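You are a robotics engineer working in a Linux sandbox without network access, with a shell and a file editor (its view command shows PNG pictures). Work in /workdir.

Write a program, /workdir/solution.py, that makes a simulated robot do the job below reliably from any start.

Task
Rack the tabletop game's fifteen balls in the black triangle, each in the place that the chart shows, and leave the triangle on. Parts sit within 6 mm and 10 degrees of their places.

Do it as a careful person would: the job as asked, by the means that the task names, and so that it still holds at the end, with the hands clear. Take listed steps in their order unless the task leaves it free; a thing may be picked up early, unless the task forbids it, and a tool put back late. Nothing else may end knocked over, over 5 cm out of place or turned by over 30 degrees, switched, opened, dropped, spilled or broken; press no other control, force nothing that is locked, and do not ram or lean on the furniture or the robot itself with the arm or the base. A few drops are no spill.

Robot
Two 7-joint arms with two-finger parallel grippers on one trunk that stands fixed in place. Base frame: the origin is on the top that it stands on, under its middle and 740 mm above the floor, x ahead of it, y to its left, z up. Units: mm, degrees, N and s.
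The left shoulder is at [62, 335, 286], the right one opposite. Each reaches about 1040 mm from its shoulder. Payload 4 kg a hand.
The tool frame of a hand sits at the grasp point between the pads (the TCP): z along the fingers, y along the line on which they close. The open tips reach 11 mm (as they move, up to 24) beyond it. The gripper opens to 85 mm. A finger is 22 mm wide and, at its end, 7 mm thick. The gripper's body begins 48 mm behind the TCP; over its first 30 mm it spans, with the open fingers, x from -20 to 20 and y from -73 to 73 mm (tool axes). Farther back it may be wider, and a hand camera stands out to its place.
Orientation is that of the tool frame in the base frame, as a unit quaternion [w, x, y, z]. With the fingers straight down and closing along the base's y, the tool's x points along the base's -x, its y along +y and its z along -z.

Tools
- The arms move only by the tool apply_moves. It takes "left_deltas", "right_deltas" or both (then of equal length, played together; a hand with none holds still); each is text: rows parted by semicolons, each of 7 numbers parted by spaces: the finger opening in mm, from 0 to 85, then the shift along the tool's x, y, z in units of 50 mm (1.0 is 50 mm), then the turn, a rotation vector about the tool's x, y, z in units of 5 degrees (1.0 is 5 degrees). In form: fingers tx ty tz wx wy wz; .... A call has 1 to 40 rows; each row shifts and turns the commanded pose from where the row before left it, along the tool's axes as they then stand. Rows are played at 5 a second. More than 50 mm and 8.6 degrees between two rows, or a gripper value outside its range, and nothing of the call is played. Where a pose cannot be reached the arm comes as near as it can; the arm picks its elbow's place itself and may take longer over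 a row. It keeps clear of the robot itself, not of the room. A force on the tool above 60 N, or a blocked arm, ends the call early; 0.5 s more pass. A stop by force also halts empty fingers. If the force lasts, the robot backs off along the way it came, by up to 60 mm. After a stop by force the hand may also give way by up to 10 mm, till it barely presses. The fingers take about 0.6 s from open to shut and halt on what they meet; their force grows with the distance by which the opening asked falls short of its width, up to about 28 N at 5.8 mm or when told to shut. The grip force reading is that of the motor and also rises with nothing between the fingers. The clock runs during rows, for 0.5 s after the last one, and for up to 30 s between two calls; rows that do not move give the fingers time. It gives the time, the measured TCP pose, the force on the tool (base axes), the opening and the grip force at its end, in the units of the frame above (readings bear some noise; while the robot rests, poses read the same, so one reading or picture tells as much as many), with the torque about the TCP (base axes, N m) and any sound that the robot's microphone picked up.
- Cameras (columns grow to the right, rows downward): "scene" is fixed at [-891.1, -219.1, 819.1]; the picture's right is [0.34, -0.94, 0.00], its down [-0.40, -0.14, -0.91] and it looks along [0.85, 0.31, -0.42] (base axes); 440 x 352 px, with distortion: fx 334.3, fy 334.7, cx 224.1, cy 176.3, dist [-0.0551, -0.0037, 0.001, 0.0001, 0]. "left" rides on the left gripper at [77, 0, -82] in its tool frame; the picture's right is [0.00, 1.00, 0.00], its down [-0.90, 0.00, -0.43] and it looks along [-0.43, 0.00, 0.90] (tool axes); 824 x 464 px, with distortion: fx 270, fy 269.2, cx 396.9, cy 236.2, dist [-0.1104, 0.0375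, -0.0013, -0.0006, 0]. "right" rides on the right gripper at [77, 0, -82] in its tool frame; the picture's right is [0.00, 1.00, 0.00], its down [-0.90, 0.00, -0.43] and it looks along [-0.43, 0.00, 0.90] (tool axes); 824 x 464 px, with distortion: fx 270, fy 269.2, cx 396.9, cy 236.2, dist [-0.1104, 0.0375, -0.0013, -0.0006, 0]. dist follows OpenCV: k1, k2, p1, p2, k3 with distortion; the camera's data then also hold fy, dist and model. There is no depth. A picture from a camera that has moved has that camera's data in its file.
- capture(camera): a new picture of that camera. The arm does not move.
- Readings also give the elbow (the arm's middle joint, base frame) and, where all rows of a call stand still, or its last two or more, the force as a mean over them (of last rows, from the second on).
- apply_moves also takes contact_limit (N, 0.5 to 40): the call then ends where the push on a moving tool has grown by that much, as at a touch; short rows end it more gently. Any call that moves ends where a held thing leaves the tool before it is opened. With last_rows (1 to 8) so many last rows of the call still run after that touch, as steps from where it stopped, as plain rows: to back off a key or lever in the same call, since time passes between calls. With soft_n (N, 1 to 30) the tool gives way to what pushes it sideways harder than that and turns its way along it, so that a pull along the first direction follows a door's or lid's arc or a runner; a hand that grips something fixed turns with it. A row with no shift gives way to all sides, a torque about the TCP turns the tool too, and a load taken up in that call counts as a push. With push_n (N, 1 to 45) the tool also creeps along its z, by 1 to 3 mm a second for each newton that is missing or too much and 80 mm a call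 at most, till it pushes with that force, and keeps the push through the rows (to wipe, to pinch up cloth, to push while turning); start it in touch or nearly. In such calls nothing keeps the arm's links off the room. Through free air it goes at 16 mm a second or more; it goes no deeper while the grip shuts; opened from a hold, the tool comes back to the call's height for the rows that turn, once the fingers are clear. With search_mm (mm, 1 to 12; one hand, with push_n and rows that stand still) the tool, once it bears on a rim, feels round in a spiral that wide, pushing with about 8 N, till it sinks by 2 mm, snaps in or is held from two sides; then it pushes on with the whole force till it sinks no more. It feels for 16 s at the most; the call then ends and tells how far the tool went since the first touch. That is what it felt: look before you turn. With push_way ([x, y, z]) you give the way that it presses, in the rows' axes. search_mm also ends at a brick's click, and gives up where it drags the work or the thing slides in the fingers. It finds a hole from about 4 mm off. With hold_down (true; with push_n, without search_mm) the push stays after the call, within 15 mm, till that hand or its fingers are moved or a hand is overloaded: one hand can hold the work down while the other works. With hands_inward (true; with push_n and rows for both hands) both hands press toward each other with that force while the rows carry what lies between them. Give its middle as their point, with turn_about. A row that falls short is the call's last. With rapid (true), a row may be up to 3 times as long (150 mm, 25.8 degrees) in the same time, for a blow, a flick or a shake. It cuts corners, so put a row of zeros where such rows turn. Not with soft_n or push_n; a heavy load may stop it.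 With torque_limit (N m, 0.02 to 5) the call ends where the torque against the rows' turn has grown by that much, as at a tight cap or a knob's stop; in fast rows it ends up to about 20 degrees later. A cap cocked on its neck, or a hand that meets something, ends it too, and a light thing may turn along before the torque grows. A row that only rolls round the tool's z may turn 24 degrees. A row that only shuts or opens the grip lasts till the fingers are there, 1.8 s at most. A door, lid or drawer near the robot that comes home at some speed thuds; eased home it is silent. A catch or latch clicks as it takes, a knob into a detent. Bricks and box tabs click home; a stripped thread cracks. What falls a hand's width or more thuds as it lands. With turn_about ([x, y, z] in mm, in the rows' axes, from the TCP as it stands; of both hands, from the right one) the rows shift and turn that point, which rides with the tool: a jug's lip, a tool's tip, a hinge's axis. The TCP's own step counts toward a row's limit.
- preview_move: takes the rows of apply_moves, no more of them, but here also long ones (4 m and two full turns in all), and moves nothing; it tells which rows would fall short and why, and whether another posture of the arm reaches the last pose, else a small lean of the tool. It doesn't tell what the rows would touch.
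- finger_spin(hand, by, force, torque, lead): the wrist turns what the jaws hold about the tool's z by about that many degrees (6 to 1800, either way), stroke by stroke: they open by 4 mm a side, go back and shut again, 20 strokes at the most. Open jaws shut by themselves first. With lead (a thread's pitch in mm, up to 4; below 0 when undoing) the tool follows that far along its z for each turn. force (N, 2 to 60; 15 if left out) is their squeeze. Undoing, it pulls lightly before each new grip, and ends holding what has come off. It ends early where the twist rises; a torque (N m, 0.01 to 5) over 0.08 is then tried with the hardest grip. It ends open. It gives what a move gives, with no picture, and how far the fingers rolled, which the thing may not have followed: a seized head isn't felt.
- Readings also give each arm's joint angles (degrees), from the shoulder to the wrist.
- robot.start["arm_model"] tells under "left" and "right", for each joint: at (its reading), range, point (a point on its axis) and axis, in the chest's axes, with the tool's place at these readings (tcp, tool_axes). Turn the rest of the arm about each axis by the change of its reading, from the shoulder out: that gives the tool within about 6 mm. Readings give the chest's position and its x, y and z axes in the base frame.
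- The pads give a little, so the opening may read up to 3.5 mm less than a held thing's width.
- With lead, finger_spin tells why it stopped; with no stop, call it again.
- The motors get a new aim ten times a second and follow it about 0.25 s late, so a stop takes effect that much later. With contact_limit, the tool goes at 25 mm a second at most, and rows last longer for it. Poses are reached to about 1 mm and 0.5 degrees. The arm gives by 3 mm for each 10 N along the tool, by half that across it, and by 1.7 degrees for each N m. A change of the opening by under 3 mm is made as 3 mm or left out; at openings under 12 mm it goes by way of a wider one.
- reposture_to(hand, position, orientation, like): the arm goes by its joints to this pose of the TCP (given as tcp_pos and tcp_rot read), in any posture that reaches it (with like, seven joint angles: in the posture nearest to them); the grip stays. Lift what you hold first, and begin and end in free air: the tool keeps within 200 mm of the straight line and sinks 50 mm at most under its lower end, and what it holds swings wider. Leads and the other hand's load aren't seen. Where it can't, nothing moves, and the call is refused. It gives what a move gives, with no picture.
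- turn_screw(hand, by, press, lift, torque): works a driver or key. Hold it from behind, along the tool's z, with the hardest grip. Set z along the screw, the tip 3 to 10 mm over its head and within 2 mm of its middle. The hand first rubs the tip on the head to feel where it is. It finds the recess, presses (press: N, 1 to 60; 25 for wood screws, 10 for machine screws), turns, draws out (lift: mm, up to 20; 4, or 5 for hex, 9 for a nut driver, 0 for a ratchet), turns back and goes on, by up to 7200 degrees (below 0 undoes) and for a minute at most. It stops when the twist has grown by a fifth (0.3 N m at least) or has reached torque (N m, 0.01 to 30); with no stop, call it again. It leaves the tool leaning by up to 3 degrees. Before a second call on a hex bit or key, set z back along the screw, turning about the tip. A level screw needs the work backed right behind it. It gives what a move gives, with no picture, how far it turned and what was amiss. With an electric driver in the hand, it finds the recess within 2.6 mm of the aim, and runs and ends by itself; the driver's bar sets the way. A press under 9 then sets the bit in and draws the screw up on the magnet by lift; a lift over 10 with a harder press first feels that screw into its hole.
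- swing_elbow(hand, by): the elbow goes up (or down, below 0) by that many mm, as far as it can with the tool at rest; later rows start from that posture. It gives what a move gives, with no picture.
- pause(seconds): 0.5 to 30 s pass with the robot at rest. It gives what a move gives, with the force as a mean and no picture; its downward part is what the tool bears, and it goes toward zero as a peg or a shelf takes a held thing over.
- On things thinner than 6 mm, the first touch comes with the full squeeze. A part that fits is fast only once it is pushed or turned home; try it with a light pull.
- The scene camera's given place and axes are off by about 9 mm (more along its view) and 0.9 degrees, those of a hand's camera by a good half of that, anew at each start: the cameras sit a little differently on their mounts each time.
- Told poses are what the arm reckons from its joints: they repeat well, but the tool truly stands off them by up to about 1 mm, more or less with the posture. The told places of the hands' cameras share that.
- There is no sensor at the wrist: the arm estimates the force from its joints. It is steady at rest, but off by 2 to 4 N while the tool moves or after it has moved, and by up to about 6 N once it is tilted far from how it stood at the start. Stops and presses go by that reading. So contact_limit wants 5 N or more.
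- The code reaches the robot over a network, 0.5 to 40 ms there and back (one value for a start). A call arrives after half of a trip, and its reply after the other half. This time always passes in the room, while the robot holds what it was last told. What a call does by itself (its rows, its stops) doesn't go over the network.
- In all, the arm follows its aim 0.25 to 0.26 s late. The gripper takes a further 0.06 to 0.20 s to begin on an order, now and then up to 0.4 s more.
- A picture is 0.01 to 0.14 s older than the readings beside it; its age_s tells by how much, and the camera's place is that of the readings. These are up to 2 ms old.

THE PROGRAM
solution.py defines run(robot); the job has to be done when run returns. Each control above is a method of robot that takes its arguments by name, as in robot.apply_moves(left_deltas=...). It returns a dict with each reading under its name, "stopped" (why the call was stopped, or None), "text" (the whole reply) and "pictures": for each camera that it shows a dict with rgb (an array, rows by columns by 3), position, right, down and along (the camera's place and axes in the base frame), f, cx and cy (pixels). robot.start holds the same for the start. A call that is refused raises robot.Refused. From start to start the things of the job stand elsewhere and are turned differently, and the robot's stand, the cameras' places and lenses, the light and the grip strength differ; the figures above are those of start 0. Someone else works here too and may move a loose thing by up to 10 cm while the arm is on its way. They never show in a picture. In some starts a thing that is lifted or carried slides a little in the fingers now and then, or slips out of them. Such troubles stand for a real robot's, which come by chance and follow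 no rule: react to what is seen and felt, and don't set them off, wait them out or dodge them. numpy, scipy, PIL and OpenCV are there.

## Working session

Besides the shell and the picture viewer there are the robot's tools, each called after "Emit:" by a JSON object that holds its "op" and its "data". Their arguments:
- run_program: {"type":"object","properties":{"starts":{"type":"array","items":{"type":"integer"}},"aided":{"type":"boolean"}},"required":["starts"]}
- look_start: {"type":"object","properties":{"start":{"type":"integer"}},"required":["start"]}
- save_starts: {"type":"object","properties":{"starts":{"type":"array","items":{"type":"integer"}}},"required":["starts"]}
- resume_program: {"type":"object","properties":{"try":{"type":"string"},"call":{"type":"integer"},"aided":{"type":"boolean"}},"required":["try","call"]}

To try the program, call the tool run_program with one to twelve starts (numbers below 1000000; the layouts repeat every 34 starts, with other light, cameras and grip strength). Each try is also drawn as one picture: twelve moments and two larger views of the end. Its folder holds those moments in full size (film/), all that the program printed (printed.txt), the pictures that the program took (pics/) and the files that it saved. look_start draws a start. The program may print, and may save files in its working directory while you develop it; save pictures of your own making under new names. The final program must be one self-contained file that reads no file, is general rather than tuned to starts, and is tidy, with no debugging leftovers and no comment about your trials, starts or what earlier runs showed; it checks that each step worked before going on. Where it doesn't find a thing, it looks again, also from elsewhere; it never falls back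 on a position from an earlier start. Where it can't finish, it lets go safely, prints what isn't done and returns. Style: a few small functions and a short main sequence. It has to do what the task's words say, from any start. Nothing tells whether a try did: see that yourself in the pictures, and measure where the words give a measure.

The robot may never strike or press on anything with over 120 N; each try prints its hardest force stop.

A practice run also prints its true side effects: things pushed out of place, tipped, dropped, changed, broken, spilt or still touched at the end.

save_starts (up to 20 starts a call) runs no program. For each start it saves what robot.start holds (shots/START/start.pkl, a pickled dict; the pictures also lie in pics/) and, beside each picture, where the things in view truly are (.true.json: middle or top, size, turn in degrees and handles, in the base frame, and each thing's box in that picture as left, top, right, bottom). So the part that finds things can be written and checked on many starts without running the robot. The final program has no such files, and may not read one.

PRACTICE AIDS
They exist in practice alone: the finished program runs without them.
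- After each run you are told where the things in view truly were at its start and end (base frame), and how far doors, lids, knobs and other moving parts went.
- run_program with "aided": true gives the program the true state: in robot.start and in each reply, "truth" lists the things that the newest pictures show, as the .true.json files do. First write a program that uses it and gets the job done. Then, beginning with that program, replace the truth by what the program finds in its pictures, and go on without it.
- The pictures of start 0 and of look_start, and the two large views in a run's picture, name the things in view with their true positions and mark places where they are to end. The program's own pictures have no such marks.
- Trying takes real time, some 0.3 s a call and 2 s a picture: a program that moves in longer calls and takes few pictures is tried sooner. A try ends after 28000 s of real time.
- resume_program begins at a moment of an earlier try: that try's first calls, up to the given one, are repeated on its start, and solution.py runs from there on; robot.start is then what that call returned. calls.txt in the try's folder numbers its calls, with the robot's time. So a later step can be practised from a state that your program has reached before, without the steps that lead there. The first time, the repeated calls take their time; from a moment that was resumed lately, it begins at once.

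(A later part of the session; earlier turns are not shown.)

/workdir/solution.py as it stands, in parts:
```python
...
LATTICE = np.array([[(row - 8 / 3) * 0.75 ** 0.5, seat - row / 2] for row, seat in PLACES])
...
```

```bash
cd /workdir; ls runs/017_start364174 runs/017_start364174/film; ls runs/017_start364174/pics | tail -10; python3 - <<'EOF'
import glob,cv2,numpy as np
ims=[]
for d in sorted(glob.glob('/workdir/runs/017_*')):
    p=sorted(glob.glob(d+'/pics/*right.png')+glob.glob(d+'/pics/*right.jpg'))
    im=cv2.imread(p[-4])[70:370,240:560]
    im=cv2.resize(im,None,fx=1.35,fy=1.35,interpolation=cv2.INTER_CUBIC)
    cv2.putText(im,d.split('_')[-1],(5,18),0,0.6,(255,255,255),2); ims.append(im); print(d,len(p),p[-4][-20:])
cv2.imwrite('/tmp/ends.png',np.vstack([np.hstack(ims[i:i+4]) for i in (0,4,8)]))
EOF
```

```text
runs/017_start364174:
calls.txt
film
film.png
pics
printed.txt
solution.py

runs/017_start364174/film:
00_0s.png
01_30s.png
02_59s.png
03_78s.png
04_101s.png
05_128s.png
06_160s.png
07_203s.png
08_254s.png
09_300s.png
10_375s.png
11_463s.png
346_right.json
346_right.png
352_right.json
352_right.png
354_right.json
354_right.png
356_right.json
356_right.png
358_right.json
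358_right.png
/workdir/runs/017_start108269 105 9/pics/351_right.png
/workdir/runs/017_start171466 109 6/pics/365_right.png
/workdir/runs/017_start364174 105 4/pics/352_right.png
/workdir/runs/017_start410802 105 2/pics/352_right.png
/workdir/runs/017_start443263 105 3/pics/351_right.png
/workdir/runs/017_start57195 105 5/pics/351_right.png
/workdir/runs/017_start600418 105 8/pics/350_right.png
/workdir/runs/017_start652680 109 0/pics/365_right.png
/workdir/runs/017_start68017 105 7/pics/351_right.png
/workdir/runs/017_start728592 105 2/pics/351_right.png
/workdir/runs/017_start84092 105 2/pics/350_right.png
/workdir/runs/017_start918385 109 5/pics/364_right.png
```

View /tmp/ends.png

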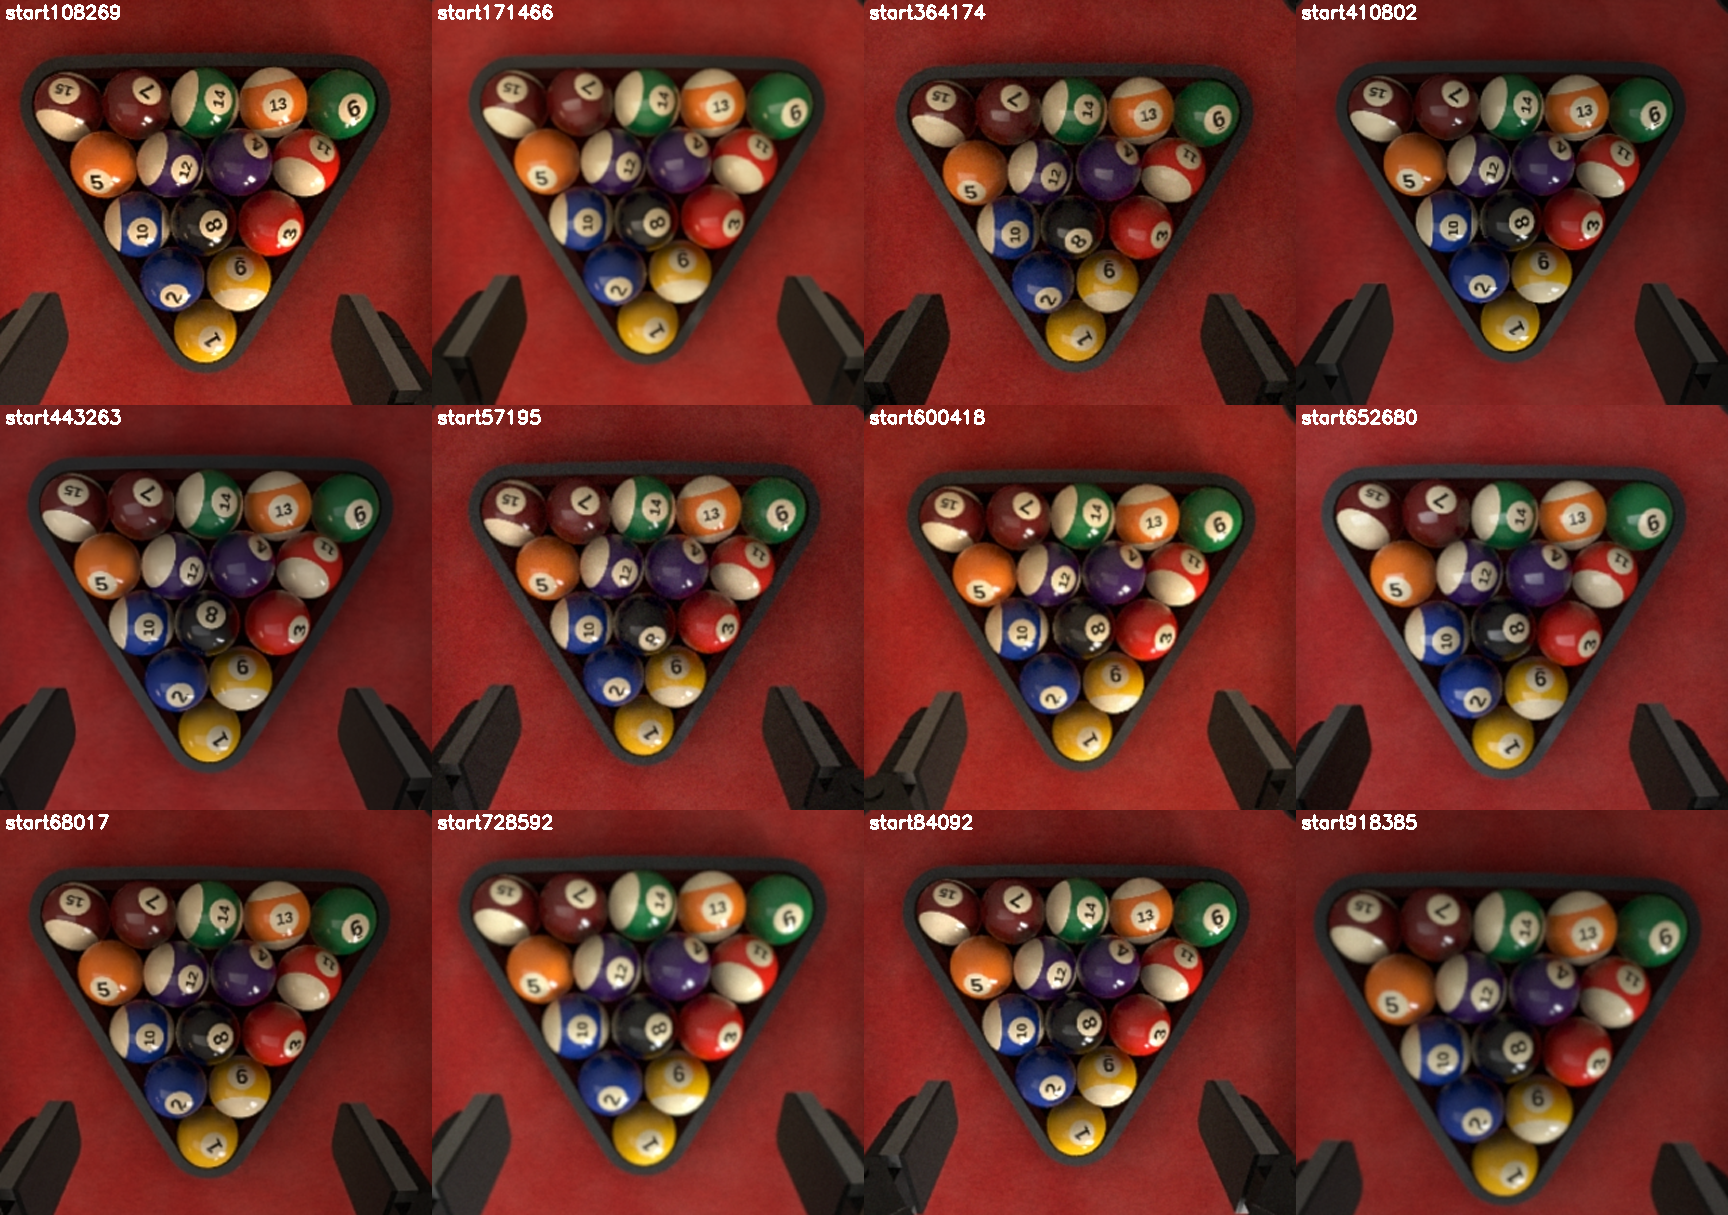

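```bash
cd /workdir; python3 - <<'EOF'
import glob,cv2,numpy as np
for d in sorted(glob.glob('/workdir/runs/017_*')):
    c=[l.split() for l in open(d+'/calls.txt')]
    s=''.join({'apply_moves':'m','capture':'C','reposture_to':'R'}[x[3]] for x in c).replace('R','')
    parts=s.split('mCmCmCmC')
    print(d.split('_')[-1],[ (i,p) for i,p in enumerate(parts) if p not in ('mCmmmmCmmmm',)])
d='/workdir/runs/017_start364174'; p=sorted(glob.glob(d+'/pics/*right.png'))
cv2.imwrite('/tmp/chart.png',np.hstack([cv2.imread(p[i]) for i in (1,2)]))
EOF
```

```text
start108269 [(0, 'mm'), (1, ''), (2, ''), (3, 'mCmCmCmmmmCmmmm'), (18, '')]
start171466 [(0, 'mm'), (1, ''), (2, ''), (3, 'mCmCmCmmmmCmmmm'), (15, 'mmmmm'), (19, '')]
start364174 [(0, 'mm'), (1, ''), (2, ''), (3, 'mCmCmCmmmmCmmmm'), (18, '')]
start410802 [(0, 'mm'), (1, ''), (2, ''), (3, 'mCmCmCmmmmCmmmm'), (18, '')]
start443263 [(0, 'mm'), (1, ''), (2, ''), (3, 'mCmCmCmmmmCmmmm'), (18, '')]
start57195 [(0, 'mm'), (1, ''), (2, ''), (3, 'mCmCmCmmmmCmmmm'), (18, '')]
start600418 [(0, 'mm'), (1, ''), (2, ''), (3, 'mCmCmCmmmmCmmmm'), (18, '')]
start652680 [(0, 'mm'), (1, ''), (2, ''), (3, 'mCmCmCmmmmCmmmm'), (11, 'mmmmm'), (19, '')]
start68017 [(0, 'mm'), (1, ''), (2, ''), (3, 'mCmCmCmmmmCmmmm'), (18, '')]
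start728592 [(0, 'mm'), (1, ''), (2, ''), (3, 'mCmCmCmmmmCmmmm'), (18, '')]
start84092 [(0, 'mm'), (1, ''), (2, ''), (3, 'mCmCmCmmmmCmmmm'), (18, '')]
start918385 [(0, 'mm'), (1, ''), (2, ''), (3, 'mCmCmCmmmmCmmmm'), (11, 'mmmmm'), (19, '')]
```

View /tmp/chart.png

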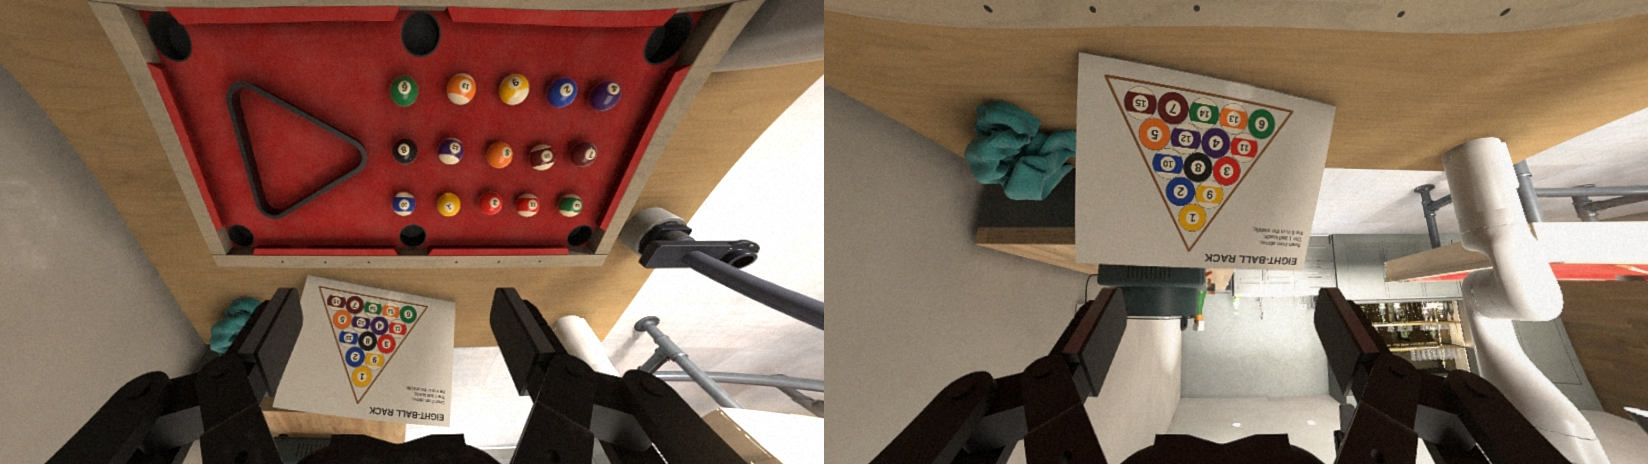

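Emit:
{"op": "run_program", "data": {"starts": [568737,242611,45174,99167,486530,469293,81252,271551,104476,617334,476371,69227], "aided": false}}

```text
start 568737: the program ran to its end; ended at 461 s after 317 calls; force stops 0; side effects: none; picture: runs/018_start568737/film.png
truly, at the start (base frame, mm): mini one ball middle [455.0, -85.0, 69.0], turned 26.0 degrees; mini nine ball middle [384.0, -259.0, 69.0], turned 32.0 degrees; mini two ball middle [317.0, -258.0, 69.0], turned 34.0 degrees; mini three ball middle [386.0, -89.0, 69.0], turned -9.0 degrees; mini eight ball middle [528.0, -173.0, 69.0], turned 17.0 degrees; mini ten ball middle [529.0, -86.0, 69.0], turned -4.0 degrees; mini eleven ball middle [321.0, -86.0, 69.0], turned -4.0 degrees; mini four ball middle [254.0, -256.0, 69.0], turned 5.0 degrees; mini twelve ball middle [461.0, -173.0, 69.0], turned -18.0 degrees; mini five ball middle [387.0, -169.0, 69.0], turned -29.0 degrees; mini six ball middle [531.0, -253.0, 69.0], turned -3.0 degrees; mini thirteen ball middle [456.0, -257.0, 69.0], turned -17.0 degrees; mini fourteen ball middle [245.0, -87.0, 69.0], turned -9.0 degrees; mini seven ball middle [255.0, -174.0, 69.0], turned -1.0 degrees; mini fifteen ball middle [320.0, -167.0, 69.0], turned 15.0 degrees; rack chart middle [592.0, 211.0, 120.0], turned -19.0 degrees
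truly, at the end (base frame, mm): mini one ball middle [611.0, -165.0, 69.0], turned 26.0 degrees; mini nine ball middle [644.0, -185.0, 69.0], turned 92.0 degrees; mini two ball middle [644.0, -146.0, 69.0], turned -25.0 degrees; mini three ball middle [677.0, -204.0, 69.0], turned -8.0 degrees; mini eight ball middle [677.0, -164.0, 69.0], turned 17.0 degrees; mini ten ball middle [678.0, -126.0, 69.0], turned -4.0 degrees; mini eleven ball middle [711.0, -223.0, 69.0], turned 56.0 degrees; mini four ball middle [712.0, -184.0, 69.0], turned 63.0 degrees; mini twelve ball middle [711.0, -146.0, 69.0], turned -17.0 degrees; mini five ball middle [711.0, -108.0, 69.0], turned -89.0 degrees; mini six ball middle [744.0, -241.0, 69.0], turned -63.0 degrees; mini thirteen ball middle [745.0, -203.0, 69.0], turned -77.0 degrees; mini fourteen ball middle [745.0, -165.0, 69.0], turned -9.0 degrees; mini seven ball middle [745.0, -127.0, 69.0], turned 59.0 degrees; mini fifteen ball middle [744.0, -87.0, 69.0], turned 75.0 degrees; tabletop pool game middle [510.0, -165.0, 38.0], turned 0.0 degrees
Done: all fifteen balls are in their places.

start 242611: the program ran to its end; ended at 460 s after 317 calls; force stops 0; side effects: none; picture: runs/018_start242611/film.png
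truly, at the start (base frame, mm): mini one ball middle [455.0, -85.0, 69.0], turned 26.0 degrees; mini nine ball middle [384.0, -259.0, 69.0], turned 32.0 degrees; mini two ball middle [317.0, -258.0, 69.0], turned 34.0 degrees; mini three ball middle [386.0, -89.0, 69.0], turned -9.0 degrees; mini eight ball middle [529.0, -172.0, 69.0], turned 17.0 degrees; mini ten ball middle [529.0, -86.0, 69.0], turned -3.0 degrees; mini eleven ball middle [321.0, -85.0, 69.0], turned -4.0 degrees; mini four ball middle [254.0, -256.0, 69.0], turned 5.0 degrees; mini twelve ball middle [461.0, -173.0, 69.0], turned -18.0 degrees; mini five ball middle [387.0, -169.0, 69.0], turned -29.0 degrees; mini six ball middle [531.0, -253.0, 69.0], turned -3.0 degrees; mini thirteen ball middle [456.0, -257.0, 69.0], turned -17.0 degrees; mini fourteen ball middle [245.0, -87.0, 69.0], turned -9.0 degrees; mini seven ball middle [255.0, -174.0, 69.0], turned -1.0 degrees; mini fifteen ball middle [320.0, -167.0, 69.0], turned 15.0 degrees; tabletop pool game middle [510.0, -165.0, 38.0], turned 0.0 degrees
truly, at the end (base frame, mm): mini one ball middle [611.0, -164.0, 69.0], turned 22.0 degrees; mini nine ball middle [644.0, -185.0, 69.0], turned 90.0 degrees; mini two ball middle [646.0, -145.0, 69.0], turned -25.0 degrees; mini three ball middle [678.0, -203.0, 69.0], turned -9.0 degrees; mini eight ball middle [678.0, -164.0, 69.0], turned 17.0 degrees; mini ten ball middle [678.0, -125.0, 69.0], turned -3.0 degrees; mini eleven ball middle [712.0, -220.0, 69.0], turned 56.0 degrees; mini four ball middle [712.0, -182.0, 69.0], turned 64.0 degrees; mini twelve ball middle [711.0, -144.0, 69.0], turned -17.0 degrees; mini five ball middle [711.0, -106.0, 69.0], turned -89.0 degrees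; mini six ball middle [744.0, -240.0, 69.0], turned -63.0 degrees; mini thirteen ball middle [745.0, -202.0, 69.0], turned -76.0 degrees; mini fourteen ball middle [746.0, -164.0, 69.0], turned -10.0 degrees; mini seven ball middle [746.0, -125.0, 69.0], turned 58.0 degrees; mini fifteen ball middle [745.0, -87.0, 69.0], turned 75.0 degrees; tabletop pool game middle [510.0, -165.0, 38.0], turned 0.0 degrees
Done: all fifteen balls are in their places.

start 45174: the program ran to its end; ended at 462 s after 317 calls; force stops 0; side effects: none; picture: runs/018_start45174/film.png
truly, at the start (base frame, mm): mini one ball middle [455.0, -85.0, 69.0], turned 26.0 degrees; mini nine ball middle [384.0, -259.0, 69.0], turned 32.0 degrees; mini two ball middle [317.0, -258.0, 69.0], turned 34.0 degrees; mini three ball middle [386.0, -89.0, 69.0], turned -9.0 degrees; mini eight ball middle [529.0, -172.0, 69.0], turned 17.0 degrees; mini ten ball middle [529.0, -86.0, 69.0], turned -3.0 degrees; mini eleven ball middle [321.0, -85.0, 69.0], turned -4.0 degrees; mini four ball middle [254.0, -256.0, 69.0], turned 5.0 degrees; mini twelve ball middle [461.0, -173.0, 69.0], turned -18.0 degrees; mini five ball middle [387.0, -169.0, 69.0], turned -29.0 degrees; mini six ball middle [531.0, -253.0, 69.0], turned -3.0 degrees; mini thirteen ball middle [456.0, -257.0, 69.0], turned -17.0 degrees; mini fourteen ball middle [245.0, -87.0, 69.0], turned -9.0 degrees; mini seven ball middle [255.0, -174.0, 69.0], turned -1.0 degrees; mini fifteen ball middle [320.0, -167.0, 69.0], turned 15.0 degrees; rack chart middle [541.0, 212.0, 120.0], turned -18.0 degrees
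truly, at the end (base frame, mm): mini one ball middle [611.0, -165.0, 69.0], turned 28.0 degrees; mini nine ball middle [645.0, -185.0, 69.0], turned 92.0 degrees; mini two ball middle [644.0, -144.0, 69.0], turned -23.0 degrees; mini three ball middle [678.0, -204.0, 69.0], turned -9.0 degrees; mini eight ball middle [679.0, -166.0, 69.0], turned 18.0 degrees; mini ten ball middle [679.0, -126.0, 69.0], turned -3.0 degrees; mini eleven ball middle [712.0, -223.0, 69.0], turned 57.0 degrees; mini twelve ball middle [713.0, -146.0, 69.0], turned -18.0 degrees; mini five ball middle [712.0, -107.0, 69.0], turned -88.0 degrees; mini six ball middle [745.0, -242.0, 69.0], turned -63.0 degrees; mini thirteen ball middle [746.0, -204.0, 69.0], turned -77.0 degrees; mini fifteen ball middle [745.0, -88.0, 69.0], turned 76.0 degrees; tabletop pool game middle [510.0, -165.0, 38.0], turned 0.0 degrees; rack chart middle [541.0, 212.0, 120.0], turned -18.0 degrees
Done: all fifteen balls are in their places.

start 99167: the program ran to its end; ended at 457 s after 317 calls; force stops 0; side effects: none; picture: runs/018_start99167/film.png
truly, at the start (base frame, mm): mini one ball middle [455.0, -85.0, 69.0], turned 26.0 degrees; mini nine ball middle [384.0, -259.0, 69.0], turned 32.0 degrees; mini two ball middle [317.0, -258.0, 69.0], turned 34.0 degrees; mini three ball middle [386.0, -89.0, 69.0], turned -9.0 degrees; mini eight ball middle [528.0, -173.0, 69.0], turned 17.0 degrees; mini ten ball middle [529.0, -86.0, 69.0], turned -4.0 degrees; mini eleven ball middle [321.0, -86.0, 69.0], turned -4.0 degrees; mini four ball middle [254.0, -256.0, 69.0], turned 5.0 degrees; mini twelve ball middle [461.0, -173.0, 69.0], turned -18.0 degrees; mini five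 ball middle [387.0, -169.0, 69.0], turned -29.0 degrees; mini six ball middle [531.0, -253.0, 69.0], turned -3.0 degrees; mini thirteen ball middle [456.0, -257.0, 69.0], turned -17.0 degrees; mini fourteen ball middle [245.0, -87.0, 69.0], turned -9.0 degrees; mini seven ball middle [255.0, -174.0, 69.0], turned -1.0 degrees; mini fifteen ball middle [320.0, -167.0, 69.0], turned 15.0 degrees; rack chart middle [618.0, 218.0, 120.0], turned -10.0 degrees
truly, at the end (base frame, mm): mini one ball middle [611.0, -166.0, 69.0], turned 25.0 degrees; mini nine ball middle [644.0, -185.0, 69.0], turned 92.0 degrees; mini two ball middle [644.0, -146.0, 69.0], turned -26.0 degrees; mini three ball middle [677.0, -203.0, 69.0], turned -9.0 degrees; mini eight ball middle [677.0, -165.0, 69.0], turned 77.0 degrees; mini ten ball middle [677.0, -126.0, 69.0], turned -4.0 degrees; mini eleven ball middle [712.0, -224.0, 69.0], turned 56.0 degrees; mini twelve ball middle [712.0, -146.0, 69.0], turned -18.0 degrees; mini five ball middle [710.0, -108.0, 69.0], turned -89.0 degrees; mini six ball middle [745.0, -243.0, 69.0], turned -63.0 degrees; mini thirteen ball middle [745.0, -204.0, 69.0], turned -78.0 degrees; mini seven ball middle [745.0, -127.0, 69.0], turned 58.0 degrees; mini fifteen ball middle [744.0, -89.0, 69.0], turned 75.0 degrees; tabletop pool game middle [510.0, -165.0, 38.0], turned 0.0 degrees
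Done: all fifteen balls are in their places.

start 486530: the program ran to its end; ended at 455 s after 317 calls; force stops 0; side effects: none; picture: runs/018_start486530/film.png
truly, at the start (base frame, mm): mini one ball middle [455.0, -85.0, 69.0], turned 26.0 degrees; mini nine ball middle [384.0, -259.0, 69.0], turned 32.0 degrees; mini two ball middle [317.0, -258.0, 69.0], turned 34.0 degrees; mini three ball middle [386.0, -89.0, 69.0], turned -9.0 degrees; mini eight ball middle [529.0, -172.0, 69.0], turned 17.0 degrees; mini ten ball middle [529.0, -86.0, 69.0], turned -3.0 degrees; mini eleven ball middle [321.0, -85.0, 69.0], turned -4.0 degrees; mini four ball middle [254.0, -256.0, 69.0], turned 5.0 degrees; mini twelve ball middle [461.0, -173.0, 69.0], turned -18.0 degrees; mini five ball middle [387.0, -169.0, 69.0], turned -29.0 degrees; mini six ball middle [531.0, -253.0, 69.0], turned -3.0 degrees; mini thirteen ball middle [456.0, -257.0, 69.0], turned -17.0 degrees; mini fourteen ball middle [245.0, -87.0, 69.0], turned -9.0 degrees; mini seven ball middle [255.0, -174.0, 69.0], turned -1.0 degrees; mini fifteen ball middle [320.0, -167.0, 69.0], turned 15.0 degrees; rack chart middle [514.0, 228.0, 120.0], turned 23.0 degrees
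truly, at the end (base frame, mm): mini one ball middle [611.0, -165.0, 69.0], turned 26.0 degrees; mini nine ball middle [644.0, -184.0, 69.0], turned 92.0 degrees; mini two ball middle [643.0, -144.0, 69.0], turned -25.0 degrees; mini three ball middle [679.0, -202.0, 69.0], turned -8.0 degrees; mini eight ball middle [677.0, -164.0, 69.0], turned 18.0 degrees; mini ten ball middle [676.0, -125.0, 69.0], turned -3.0 degrees; mini eleven ball middle [712.0, -221.0, 69.0], turned 56.0 degrees; mini four ball middle [711.0, -183.0, 69.0], turned 64.0 degrees; mini twelve ball middle [711.0, -144.0, 69.0], turned -18.0 degrees; mini five ball middle [711.0, -105.0, 69.0], turned -89.0 degrees; mini six ball middle [745.0, -241.0, 69.0], turned -63.0 degrees; mini thirteen ball middle [745.0, -202.0, 69.0], turned -77.0 degrees; mini fourteen ball middle [745.0, -164.0, 69.0], turned -9.0 degrees; mini seven ball middle [745.0, -126.0, 69.0], turned 57.0 degrees; mini fifteen ball middle [744.0, -87.0, 69.0], turned 75.0 degrees; tabletop pool game middle [510.0, -165.0, 38.0], turned 0.0 degrees
Done: all fifteen balls are in their places.

start 469293: the program ran to its end; ended at 459 s after 317 calls; force stops 0; side effects: none; picture: runs/018_start469293/film.png
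truly, at the start (base frame, mm): mini one ball middle [455.0, -85.0, 69.0], turned 26.0 degrees; mini nine ball middle [384.0, -259.0, 69.0], turned 32.0 degrees; mini two ball middle [317.0, -258.0, 69.0], turned 34.0 degrees; mini three ball middle [386.0, -89.0, 69.0], turned -9.0 degrees; mini eight ball middle [529.0, -172.0, 69.0], turned 17.0 degrees; mini ten ball middle [529.0, -86.0, 69.0], turned -3.0 degrees; mini eleven ball middle [321.0, -85.0, 69.0], turned -4.0 degrees; mini four ball middle [254.0, -256.0, 69.0], turned 5.0 degrees; mini twelve ball middle [461.0, -173.0, 69.0], turned -18.0 degrees; mini five ball middle [387.0, -169.0, 69.0], turned -29.0 degrees; mini six ball middle [531.0, -253.0, 69.0], turned -3.0 degrees; mini thirteen ball middle [456.0, -257.0, 69.0], turned -17.0 degrees; mini fourteen ball middle [245.0, -87.0, 69.0], turned -9.0 degrees; mini seven ball middle [255.0, -174.0, 69.0], turned -1.0 degrees; mini fifteen ball middle [320.0, -167.0, 69.0], turned 15.0 degrees; rack chart middle [545.0, 219.0, 120.0], turned 12.0 degrees
truly, at the end (base frame, mm): mini one ball middle [611.0, -165.0, 69.0], turned 26.0 degrees; mini nine ball middle [644.0, -185.0, 69.0], turned 92.0 degrees; mini two ball middle [643.0, -145.0, 69.0], turned -24.0 degrees; mini three ball middle [678.0, -204.0, 69.0], turned -9.0 degrees; mini eight ball middle [677.0, -165.0, 69.0], turned 17.0 degrees; mini ten ball middle [678.0, -125.0, 69.0], turned -5.0 degrees; mini eleven ball middle [711.0, -222.0, 69.0], turned 56.0 degrees; mini four ball middle [712.0, -184.0, 69.0], turned 65.0 degrees; mini twelve ball middle [712.0, -145.0, 69.0], turned -18.0 degrees; mini five ball middle [712.0, -107.0, 69.0], turned -89.0 degrees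; mini six ball middle [745.0, -242.0, 69.0], turned -63.0 degrees; mini thirteen ball middle [745.0, -203.0, 69.0], turned -77.0 degrees; mini fourteen ball middle [745.0, -165.0, 69.0], turned -9.0 degrees; mini seven ball middle [745.0, -127.0, 69.0], turned 58.0 degrees; mini fifteen ball middle [745.0, -87.0, 69.0], turned 76.0 degrees; tabletop pool game middle [510.0, -165.0, 38.0], turned 0.0 degrees
Done: all fifteen balls are in their places.

start 81252: the program ran to its end; ended at 473 s after 317 calls; force stops 0; side effects: none; picture: runs/018_start81252/film.png
truly, at the start (base frame, mm): mini one ball middle [455.0, -85.0, 69.0], turned 26.0 degrees; mini nine ball middle [384.0, -259.0, 69.0], turned 32.0 degrees; mini two ball middle [317.0, -258.0, 69.0], turned 34.0 degrees; mini three ball middle [386.0, -89.0, 69.0], turned -9.0 degrees; mini eight ball middle [529.0, -172.0, 69.0], turned 17.0 degrees; mini ten ball middle [529.0, -86.0, 69.0], turned -3.0 degrees; mini eleven ball middle [321.0, -85.0, 69.0], turned -4.0 degrees; mini four ball middle [254.0, -256.0, 69.0], turned 5.0 degrees; mini twelve ball middle [461.0, -173.0, 69.0], turned -18.0 degrees; mini five ball middle [387.0, -169.0, 69.0], turned -29.0 degrees; mini six ball middle [531.0, -253.0, 69.0], turned -3.0 degrees; mini thirteen ball middle [456.0, -257.0, 69.0], turned -17.0 degrees; mini fourteen ball middle [245.0, -87.0, 69.0], turned -9.0 degrees; mini seven ball middle [255.0, -174.0, 69.0], turned -1.0 degrees; mini fifteen ball middle [320.0, -167.0, 69.0], turned 15.0 degrees; rack chart middle [574.0, 225.0, 120.0], turned -1.0 degrees
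truly, at the end (base frame, mm): mini one ball middle [611.0, -166.0, 69.0], turned 25.0 degrees; mini nine ball middle [645.0, -186.0, 69.0], turned 91.0 degrees; mini two ball middle [646.0, -145.0, 69.0], turned -25.0 degrees; mini three ball middle [679.0, -205.0, 69.0], turned -9.0 degrees; mini eight ball middle [679.0, -166.0, 69.0], turned 18.0 degrees; mini ten ball middle [678.0, -125.0, 69.0], turned -2.0 degrees; mini eleven ball middle [712.0, -224.0, 69.0], turned 56.0 degrees; mini four ball middle [713.0, -184.0, 69.0], turned 64.0 degrees; mini twelve ball middle [712.0, -146.0, 69.0], turned -18.0 degrees; mini five ball middle [712.0, -108.0, 69.0], turned -89.0 degrees; mini six ball middle [745.0, -243.0, 69.0], turned -63.0 degrees; mini thirteen ball middle [746.0, -203.0, 69.0], turned -77.0 degrees; mini fourteen ball middle [746.0, -164.0, 69.0], turned -9.0 degrees; mini seven ball middle [746.0, -126.0, 69.0], turned 58.0 degrees; mini fifteen ball middle [745.0, -88.0, 69.0], turned 75.0 degrees; tabletop pool game middle [510.0, -165.0, 38.0], turned 0.0 degrees
Done: all fifteen balls are in their places.

start 271551: the program ran to its end; ended at 462 s after 317 calls; force stops 0; side effects: none; picture: runs/018_start271551/film.png
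truly, at the start (base frame, mm): mini one ball middle [455.0, -85.0, 69.0], turned 26.0 degrees; mini nine ball middle [384.0, -259.0, 69.0], turned 32.0 degrees; mini two ball middle [317.0, -258.0, 69.0], turned 34.0 degrees; mini three ball middle [386.0, -89.0, 69.0], turned -9.0 degrees; mini eight ball middle [529.0, -172.0, 69.0], turned 17.0 degrees; mini ten ball middle [529.0, -86.0, 69.0], turned -3.0 degrees; mini eleven ball middle [321.0, -85.0, 69.0], turned -4.0 degrees; mini four ball middle [254.0, -256.0, 69.0], turned 5.0 degrees; mini twelve ball middle [461.0, -173.0, 69.0], turned -18.0 degrees; mini five ball middle [387.0, -169.0, 69.0], turned -29.0 degrees; mini six ball middle [531.0, -253.0, 69.0], turned -3.0 degrees; mini thirteen ball middle [456.0, -257.0, 69.0], turned -17.0 degrees; mini fourteen ball middle [245.0, -87.0, 69.0], turned -9.0 degrees; mini seven ball middle [255.0, -174.0, 69.0], turned -1.0 degrees; mini fifteen ball middle [320.0, -167.0, 69.0], turned 15.0 degrees; tabletop pool game middle [510.0, -165.0, 38.0], turned 0.0 degrees
truly, at the end (base frame, mm): mini one ball middle [611.0, -165.0, 69.0], turned 26.0 degrees; mini nine ball middle [644.0, -185.0, 69.0], turned 92.0 degrees; mini two ball middle [645.0, -145.0, 69.0], turned -25.0 degrees; mini three ball middle [678.0, -205.0, 69.0], turned -9.0 degrees; mini eight ball middle [678.0, -164.0, 69.0], turned 17.0 degrees; mini ten ball middle [677.0, -126.0, 69.0], turned -4.0 degrees; mini eleven ball middle [711.0, -224.0, 69.0], turned 56.0 degrees; mini four ball middle [712.0, -184.0, 69.0], turned 64.0 degrees; mini twelve ball middle [711.0, -146.0, 69.0], turned -18.0 degrees; mini five ball middle [711.0, -108.0, 69.0], turned -89.0 degrees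; mini six ball middle [745.0, -242.0, 69.0], turned -64.0 degrees; mini thirteen ball middle [745.0, -203.0, 69.0], turned -77.0 degrees; mini fourteen ball middle [745.0, -165.0, 69.0], turned -9.0 degrees; mini seven ball middle [745.0, -127.0, 69.0], turned 59.0 degrees; mini fifteen ball middle [744.0, -88.0, 69.0], turned 75.0 degrees; tabletop pool game middle [510.0, -165.0, 38.0], turned 0.0 degrees
Done: all fifteen balls are in their places.

start 104476: the program ran to its end; ended at 482 s after 330 calls; force stops 0; side effects: none; picture: runs/018_start104476/film.png
truly, at the start (base frame, mm): mini one ball middle [505.0, -85.0, 69.0], turned 26.0 degrees; mini nine ball middle [434.0, -259.0, 69.0], turned 32.0 degrees; mini two ball middle [367.0, -258.0, 69.0], turned 34.0 degrees; mini three ball middle [436.0, -89.0, 69.0], turned -9.0 degrees; mini eight ball middle [578.0, -173.0, 69.0], turned 17.0 degrees; mini ten ball middle [579.0, -86.0, 69.0], turned -4.0 degrees; mini eleven ball middle [371.0, -86.0, 69.0], turned -4.0 degrees; mini four ball middle [304.0, -256.0, 69.0], turned 5.0 degrees; mini twelve ball middle [511.0, -173.0, 69.0], turned -18.0 degrees; mini five ball middle [437.0, -169.0, 69.0], turned -29.0 degrees; mini six ball middle [581.0, -253.0, 69.0], turned -3.0 degrees; mini thirteen ball middle [506.0, -257.0, 69.0], turned -17.0 degrees; mini fourteen ball middle [295.0, -87.0, 69.0], turned -9.0 degrees; mini seven ball middle [305.0, -174.0, 69.0], turned -1.0 degrees; mini fifteen ball middle [370.0, -167.0, 69.0], turned 15.0 degrees; rack chart middle [628.0, 240.0, 120.0], turned 18.0 degrees
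truly, at the end (base frame, mm): mini one ball middle [662.0, -163.0, 69.0], turned 24.0 degrees; mini nine ball middle [694.0, -184.0, 69.0], turned 90.0 degrees; mini two ball middle [696.0, -144.0, 69.0], turned -26.0 degrees; mini three ball middle [727.0, -203.0, 69.0], turned -10.0 degrees; mini eight ball middle [730.0, -164.0, 69.0], turned 17.0 degrees; mini ten ball middle [729.0, -125.0, 69.0], turned -4.0 degrees; mini eleven ball middle [762.0, -222.0, 69.0], turned 56.0 degrees; mini four ball middle [762.0, -184.0, 69.0], turned 64.0 degrees; mini twelve ball middle [762.0, -144.0, 69.0], turned -19.0 degrees; mini five ball middle [763.0, -106.0, 69.0], turned -84.0 degrees; mini six ball middle [795.0, -242.0, 69.0], turned -62.0 degrees; mini thirteen ball middle [796.0, -202.0, 69.0], turned -77.0 degrees; mini fourteen ball middle [796.0, -164.0, 69.0], turned -9.0 degrees; mini seven ball middle [797.0, -126.0, 69.0], turned 58.0 degrees; mini fifteen ball middle [797.0, -88.0, 69.0], turned 74.0 degrees; tabletop pool game middle [560.0, -165.0, 38.0], turned 0.0 degrees
Done: all fifteen balls are in their places.

start 617334: the program ran to its end; ended at 478 s after 330 calls; force stops 0; side effects: none; picture: runs/018_start617334/film.png
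truly, at the start (base frame, mm): mini one ball middle [455.0, -85.0, 69.0], turned 26.0 degrees; mini nine ball middle [384.0, -259.0, 69.0], turned 32.0 degrees; mini two ball middle [317.0, -258.0, 69.0], turned 34.0 degrees; mini three ball middle [386.0, -89.0, 69.0], turned -9.0 degrees; mini eight ball middle [528.0, -173.0, 69.0], turned 17.0 degrees; mini ten ball middle [529.0, -86.0, 69.0], turned -4.0 degrees; mini eleven ball middle [321.0, -86.0, 69.0], turned -4.0 degrees; mini four ball middle [254.0, -256.0, 69.0], turned 5.0 degrees; mini twelve ball middle [461.0, -173.0, 69.0], turned -18.0 degrees; mini five ball middle [387.0, -169.0, 69.0], turned -29.0 degrees; mini six ball middle [531.0, -253.0, 69.0], turned -3.0 degrees; mini thirteen ball middle [456.0, -257.0, 69.0], turned -17.0 degrees; mini fourteen ball middle [245.0, -87.0, 69.0], turned -9.0 degrees; mini seven ball middle [255.0, -174.0, 69.0], turned -1.0 degrees; mini fifteen ball middle [320.0, -167.0, 69.0], turned 15.0 degrees; rack chart middle [579.0, 244.0, 120.0], turned 12.0 degrees
truly, at the end (base frame, mm): mini one ball middle [611.0, -164.0, 69.0], turned 26.0 degrees; mini nine ball middle [644.0, -184.0, 69.0], turned 92.0 degrees; mini two ball middle [645.0, -145.0, 69.0], turned -27.0 degrees; mini three ball middle [678.0, -204.0, 69.0], turned -10.0 degrees; mini eight ball middle [678.0, -164.0, 69.0], turned 17.0 degrees; mini ten ball middle [678.0, -125.0, 69.0], turned -3.0 degrees; mini eleven ball middle [712.0, -223.0, 69.0], turned 56.0 degrees; mini four ball middle [712.0, -183.0, 69.0], turned 63.0 degrees; mini twelve ball middle [712.0, -145.0, 69.0], turned -18.0 degrees; mini five ball middle [712.0, -105.0, 69.0], turned -88.0 degrees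; mini six ball middle [745.0, -242.0, 69.0], turned -63.0 degrees; mini thirteen ball middle [745.0, -203.0, 69.0], turned -76.0 degrees; mini fourteen ball middle [745.0, -164.0, 69.0], turned -9.0 degrees; mini seven ball middle [746.0, -125.0, 69.0], turned 59.0 degrees; mini fifteen ball middle [745.0, -87.0, 69.0], turned 74.0 degrees; tabletop pool game middle [510.0, -165.0, 38.0], turned 0.0 degrees
Done: all fifteen balls are in their places.

start 476371: the program ran to its end; ended at 483 s after 330 calls; force stops 0; side effects: none; picture: runs/018_start476371/film.png
truly, at the start (base frame, mm): mini one ball middle [505.0, -85.0, 69.0], turned 26.0 degrees; mini nine ball middle [434.0, -259.0, 69.0], turned 32.0 degrees; mini two ball middle [367.0, -258.0, 69.0], turned 34.0 degrees; mini three ball middle [436.0, -89.0, 69.0], turned -9.0 degrees; mini eight ball middle [578.0, -173.0, 69.0], turned 17.0 degrees; mini ten ball middle [579.0, -86.0, 69.0], turned -4.0 degrees; mini eleven ball middle [371.0, -86.0, 69.0], turned -4.0 degrees; mini four ball middle [304.0, -256.0, 69.0], turned 5.0 degrees; mini twelve ball middle [511.0, -173.0, 69.0], turned -18.0 degrees; mini five ball middle [437.0, -169.0, 69.0], turned -29.0 degrees; mini six ball middle [581.0, -253.0, 69.0], turned -3.0 degrees; mini thirteen ball middle [506.0, -257.0, 69.0], turned -17.0 degrees; mini fourteen ball middle [295.0, -87.0, 69.0], turned -9.0 degrees; mini seven ball middle [305.0, -174.0, 69.0], turned -1.0 degrees; mini fifteen ball middle [370.0, -167.0, 69.0], turned 15.0 degrees; rack chart middle [595.0, 256.0, 120.0], turned -20.0 degrees
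truly, at the end (base frame, mm): mini one ball middle [662.0, -164.0, 69.0], turned 25.0 degrees; mini nine ball middle [695.0, -184.0, 69.0], turned 93.0 degrees; mini two ball middle [695.0, -144.0, 69.0], turned -28.0 degrees; mini three ball middle [728.0, -204.0, 69.0], turned -10.0 degrees; mini eight ball middle [730.0, -165.0, 69.0], turned 15.0 degrees; mini ten ball middle [730.0, -125.0, 69.0], turned -4.0 degrees; mini eleven ball middle [762.0, -223.0, 69.0], turned 56.0 degrees; mini four ball middle [763.0, -184.0, 69.0], turned 64.0 degrees; mini twelve ball middle [763.0, -144.0, 69.0], turned -20.0 degrees; mini five ball middle [763.0, -106.0, 69.0], turned -91.0 degrees; mini six ball middle [795.0, -241.0, 69.0], turned -63.0 degrees; mini thirteen ball middle [796.0, -203.0, 69.0], turned -77.0 degrees; mini fourteen ball middle [797.0, -164.0, 69.0], turned -9.0 degrees; mini seven ball middle [797.0, -126.0, 69.0], turned 58.0 degrees; mini fifteen ball middle [796.0, -88.0, 69.0], turned 74.0 degrees; tabletop pool game middle [560.0, -165.0, 38.0], turned 0.0 degrees
Done: all fifteen balls are in their places.

start 69227: the program ran to its end; ended at 481 s after 330 calls; force stops 0; side effects: none; picture: runs/018_start69227/film.png
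truly, at the start (base frame, mm): mini one ball middle [455.0, -85.0, 69.0], turned 26.0 degrees; mini nine ball middle [384.0, -259.0, 69.0], turned 32.0 degrees; mini two ball middle [317.0, -258.0, 69.0], turned 34.0 degrees; mini three ball middle [386.0, -89.0, 69.0], turned -9.0 degrees; mini eight ball middle [529.0, -172.0, 69.0], turned 17.0 degrees; mini ten ball middle [529.0, -86.0, 69.0], turned -3.0 degrees; mini eleven ball middle [321.0, -85.0, 69.0], turned -4.0 degrees; mini four ball middle [254.0, -256.0, 69.0], turned 5.0 degrees; mini twelve ball middle [461.0, -173.0, 69.0], turned -18.0 degrees; mini five ball middle [387.0, -169.0, 69.0], turned -29.0 degrees; mini six ball middle [531.0, -253.0, 69.0], turned -3.0 degrees; mini thirteen ball middle [456.0, -257.0, 69.0], turned -17.0 degrees; mini fourteen ball middle [245.0, -87.0, 69.0], turned -9.0 degrees; mini seven ball middle [255.0, -174.0, 69.0], turned -1.0 degrees; mini fifteen ball middle [320.0, -167.0, 69.0], turned 15.0 degrees; rack chart middle [557.0, 210.0, 120.0], turned 1.0 degrees
truly, at the end (base frame, mm): mini one ball middle [611.0, -164.0, 69.0], turned 27.0 degrees; mini nine ball middle [645.0, -184.0, 69.0], turned 91.0 degrees; mini two ball middle [644.0, -144.0, 69.0], turned -26.0 degrees; mini three ball middle [678.0, -204.0, 69.0], turned -6.0 degrees; mini eight ball middle [679.0, -163.0, 69.0], turned 18.0 degrees; mini ten ball middle [678.0, -125.0, 69.0], turned -4.0 degrees; mini eleven ball middle [712.0, -222.0, 69.0], turned 58.0 degrees; mini four ball middle [713.0, -183.0, 69.0], turned 63.0 degrees; mini twelve ball middle [713.0, -145.0, 69.0], turned -16.0 degrees; mini five ball middle [712.0, -107.0, 69.0], turned -88.0 degrees;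 mini six ball middle [745.0, -241.0, 69.0], turned -63.0 degrees; mini thirteen ball middle [746.0, -203.0, 69.0], turned -77.0 degrees; mini fourteen ball middle [746.0, -165.0, 69.0], turned -8.0 degrees; mini seven ball middle [746.0, -126.0, 69.0], turned 61.0 degrees; mini fifteen ball middle [745.0, -87.0, 69.0], turned 74.0 degrees; tabletop pool game middle [510.0, -165.0, 38.0], turned 0.0 degrees
Done: all fifteen balls are in their places.
```

```bash
cd /workdir; python3 - <<'EOF'
import glob,cv2,numpy as np
ims=[]
for d in sorted(glob.glob('/workdir/runs/018_*')):
    p=sorted(glob.glob(d+'/pics/*right.png'))
    im=cv2.imread(p[-4])[70:370,240:560]
    im=cv2.resize(im,None,fx=1.35,fy=1.35,interpolation=cv2.INTER_CUBIC)
    cv2.putText(im,d.split('_')[-1],(5,18),0,0.6,(255,255,255),2); ims.append(im)
    c=[l.split() for l in open(d+'/calls.txt')]
    s=''.join({'apply_moves':'m','capture':'C','reposture_to':''}[x[3]] for x in c)
    print(d.split('_')[-1],[(i,q) for i,q in enumerate(s.split('mCmCmCmC')) if i>3 and q not in ('mCmmmmCmmmm','')])
cv2.imwrite('/tmp/ends.png',np.vstack([np.hstack(ims[i:i+4]) for i in (0,4,8)]))
import sys; sys.path.insert(0,'/workdir')
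from solution import LATTICE
chart=[14,12,7,4,13,5,11,15,6,2,9,10,3,1,8]; P=dict(zip(chart,np.array([750,-165])+LATTICE*38.5))
for n,q in ((1,(663,-162)),(8,(731,-163)),(7,(798,-125)),(9,(695,-182)),(12,(764,-144)),(11,(762,-220))): print(n,np.hypot(*(q-P[n])).round(1))
EOF
cmp solution.py runs/018_start69227/solution.py && cmp solution.py runs/017_start68017/solution.py && echo same; grep -n -i -E "open\(|pickle|truth|debug|start [0-9]|print\(" solution.py
```

```text
start104476 [(11, 'mmmmm')]
start242611 []
start271551 []
start45174 []
start469293 []
start476371 [(11, 'mmmmm')]
start486530 []
start568737 []
start617334 [(15, 'mmmmm')]
start69227 [(6, 'mmmmm')]
start81252 []
start99167 []
1 3.6
8 3.8
7 3.8
9 2.3
12 3.4
11 2.9
same
841:        print("Done: all fifteen balls are in their places.")
843:        print("Not done:", trouble)
```

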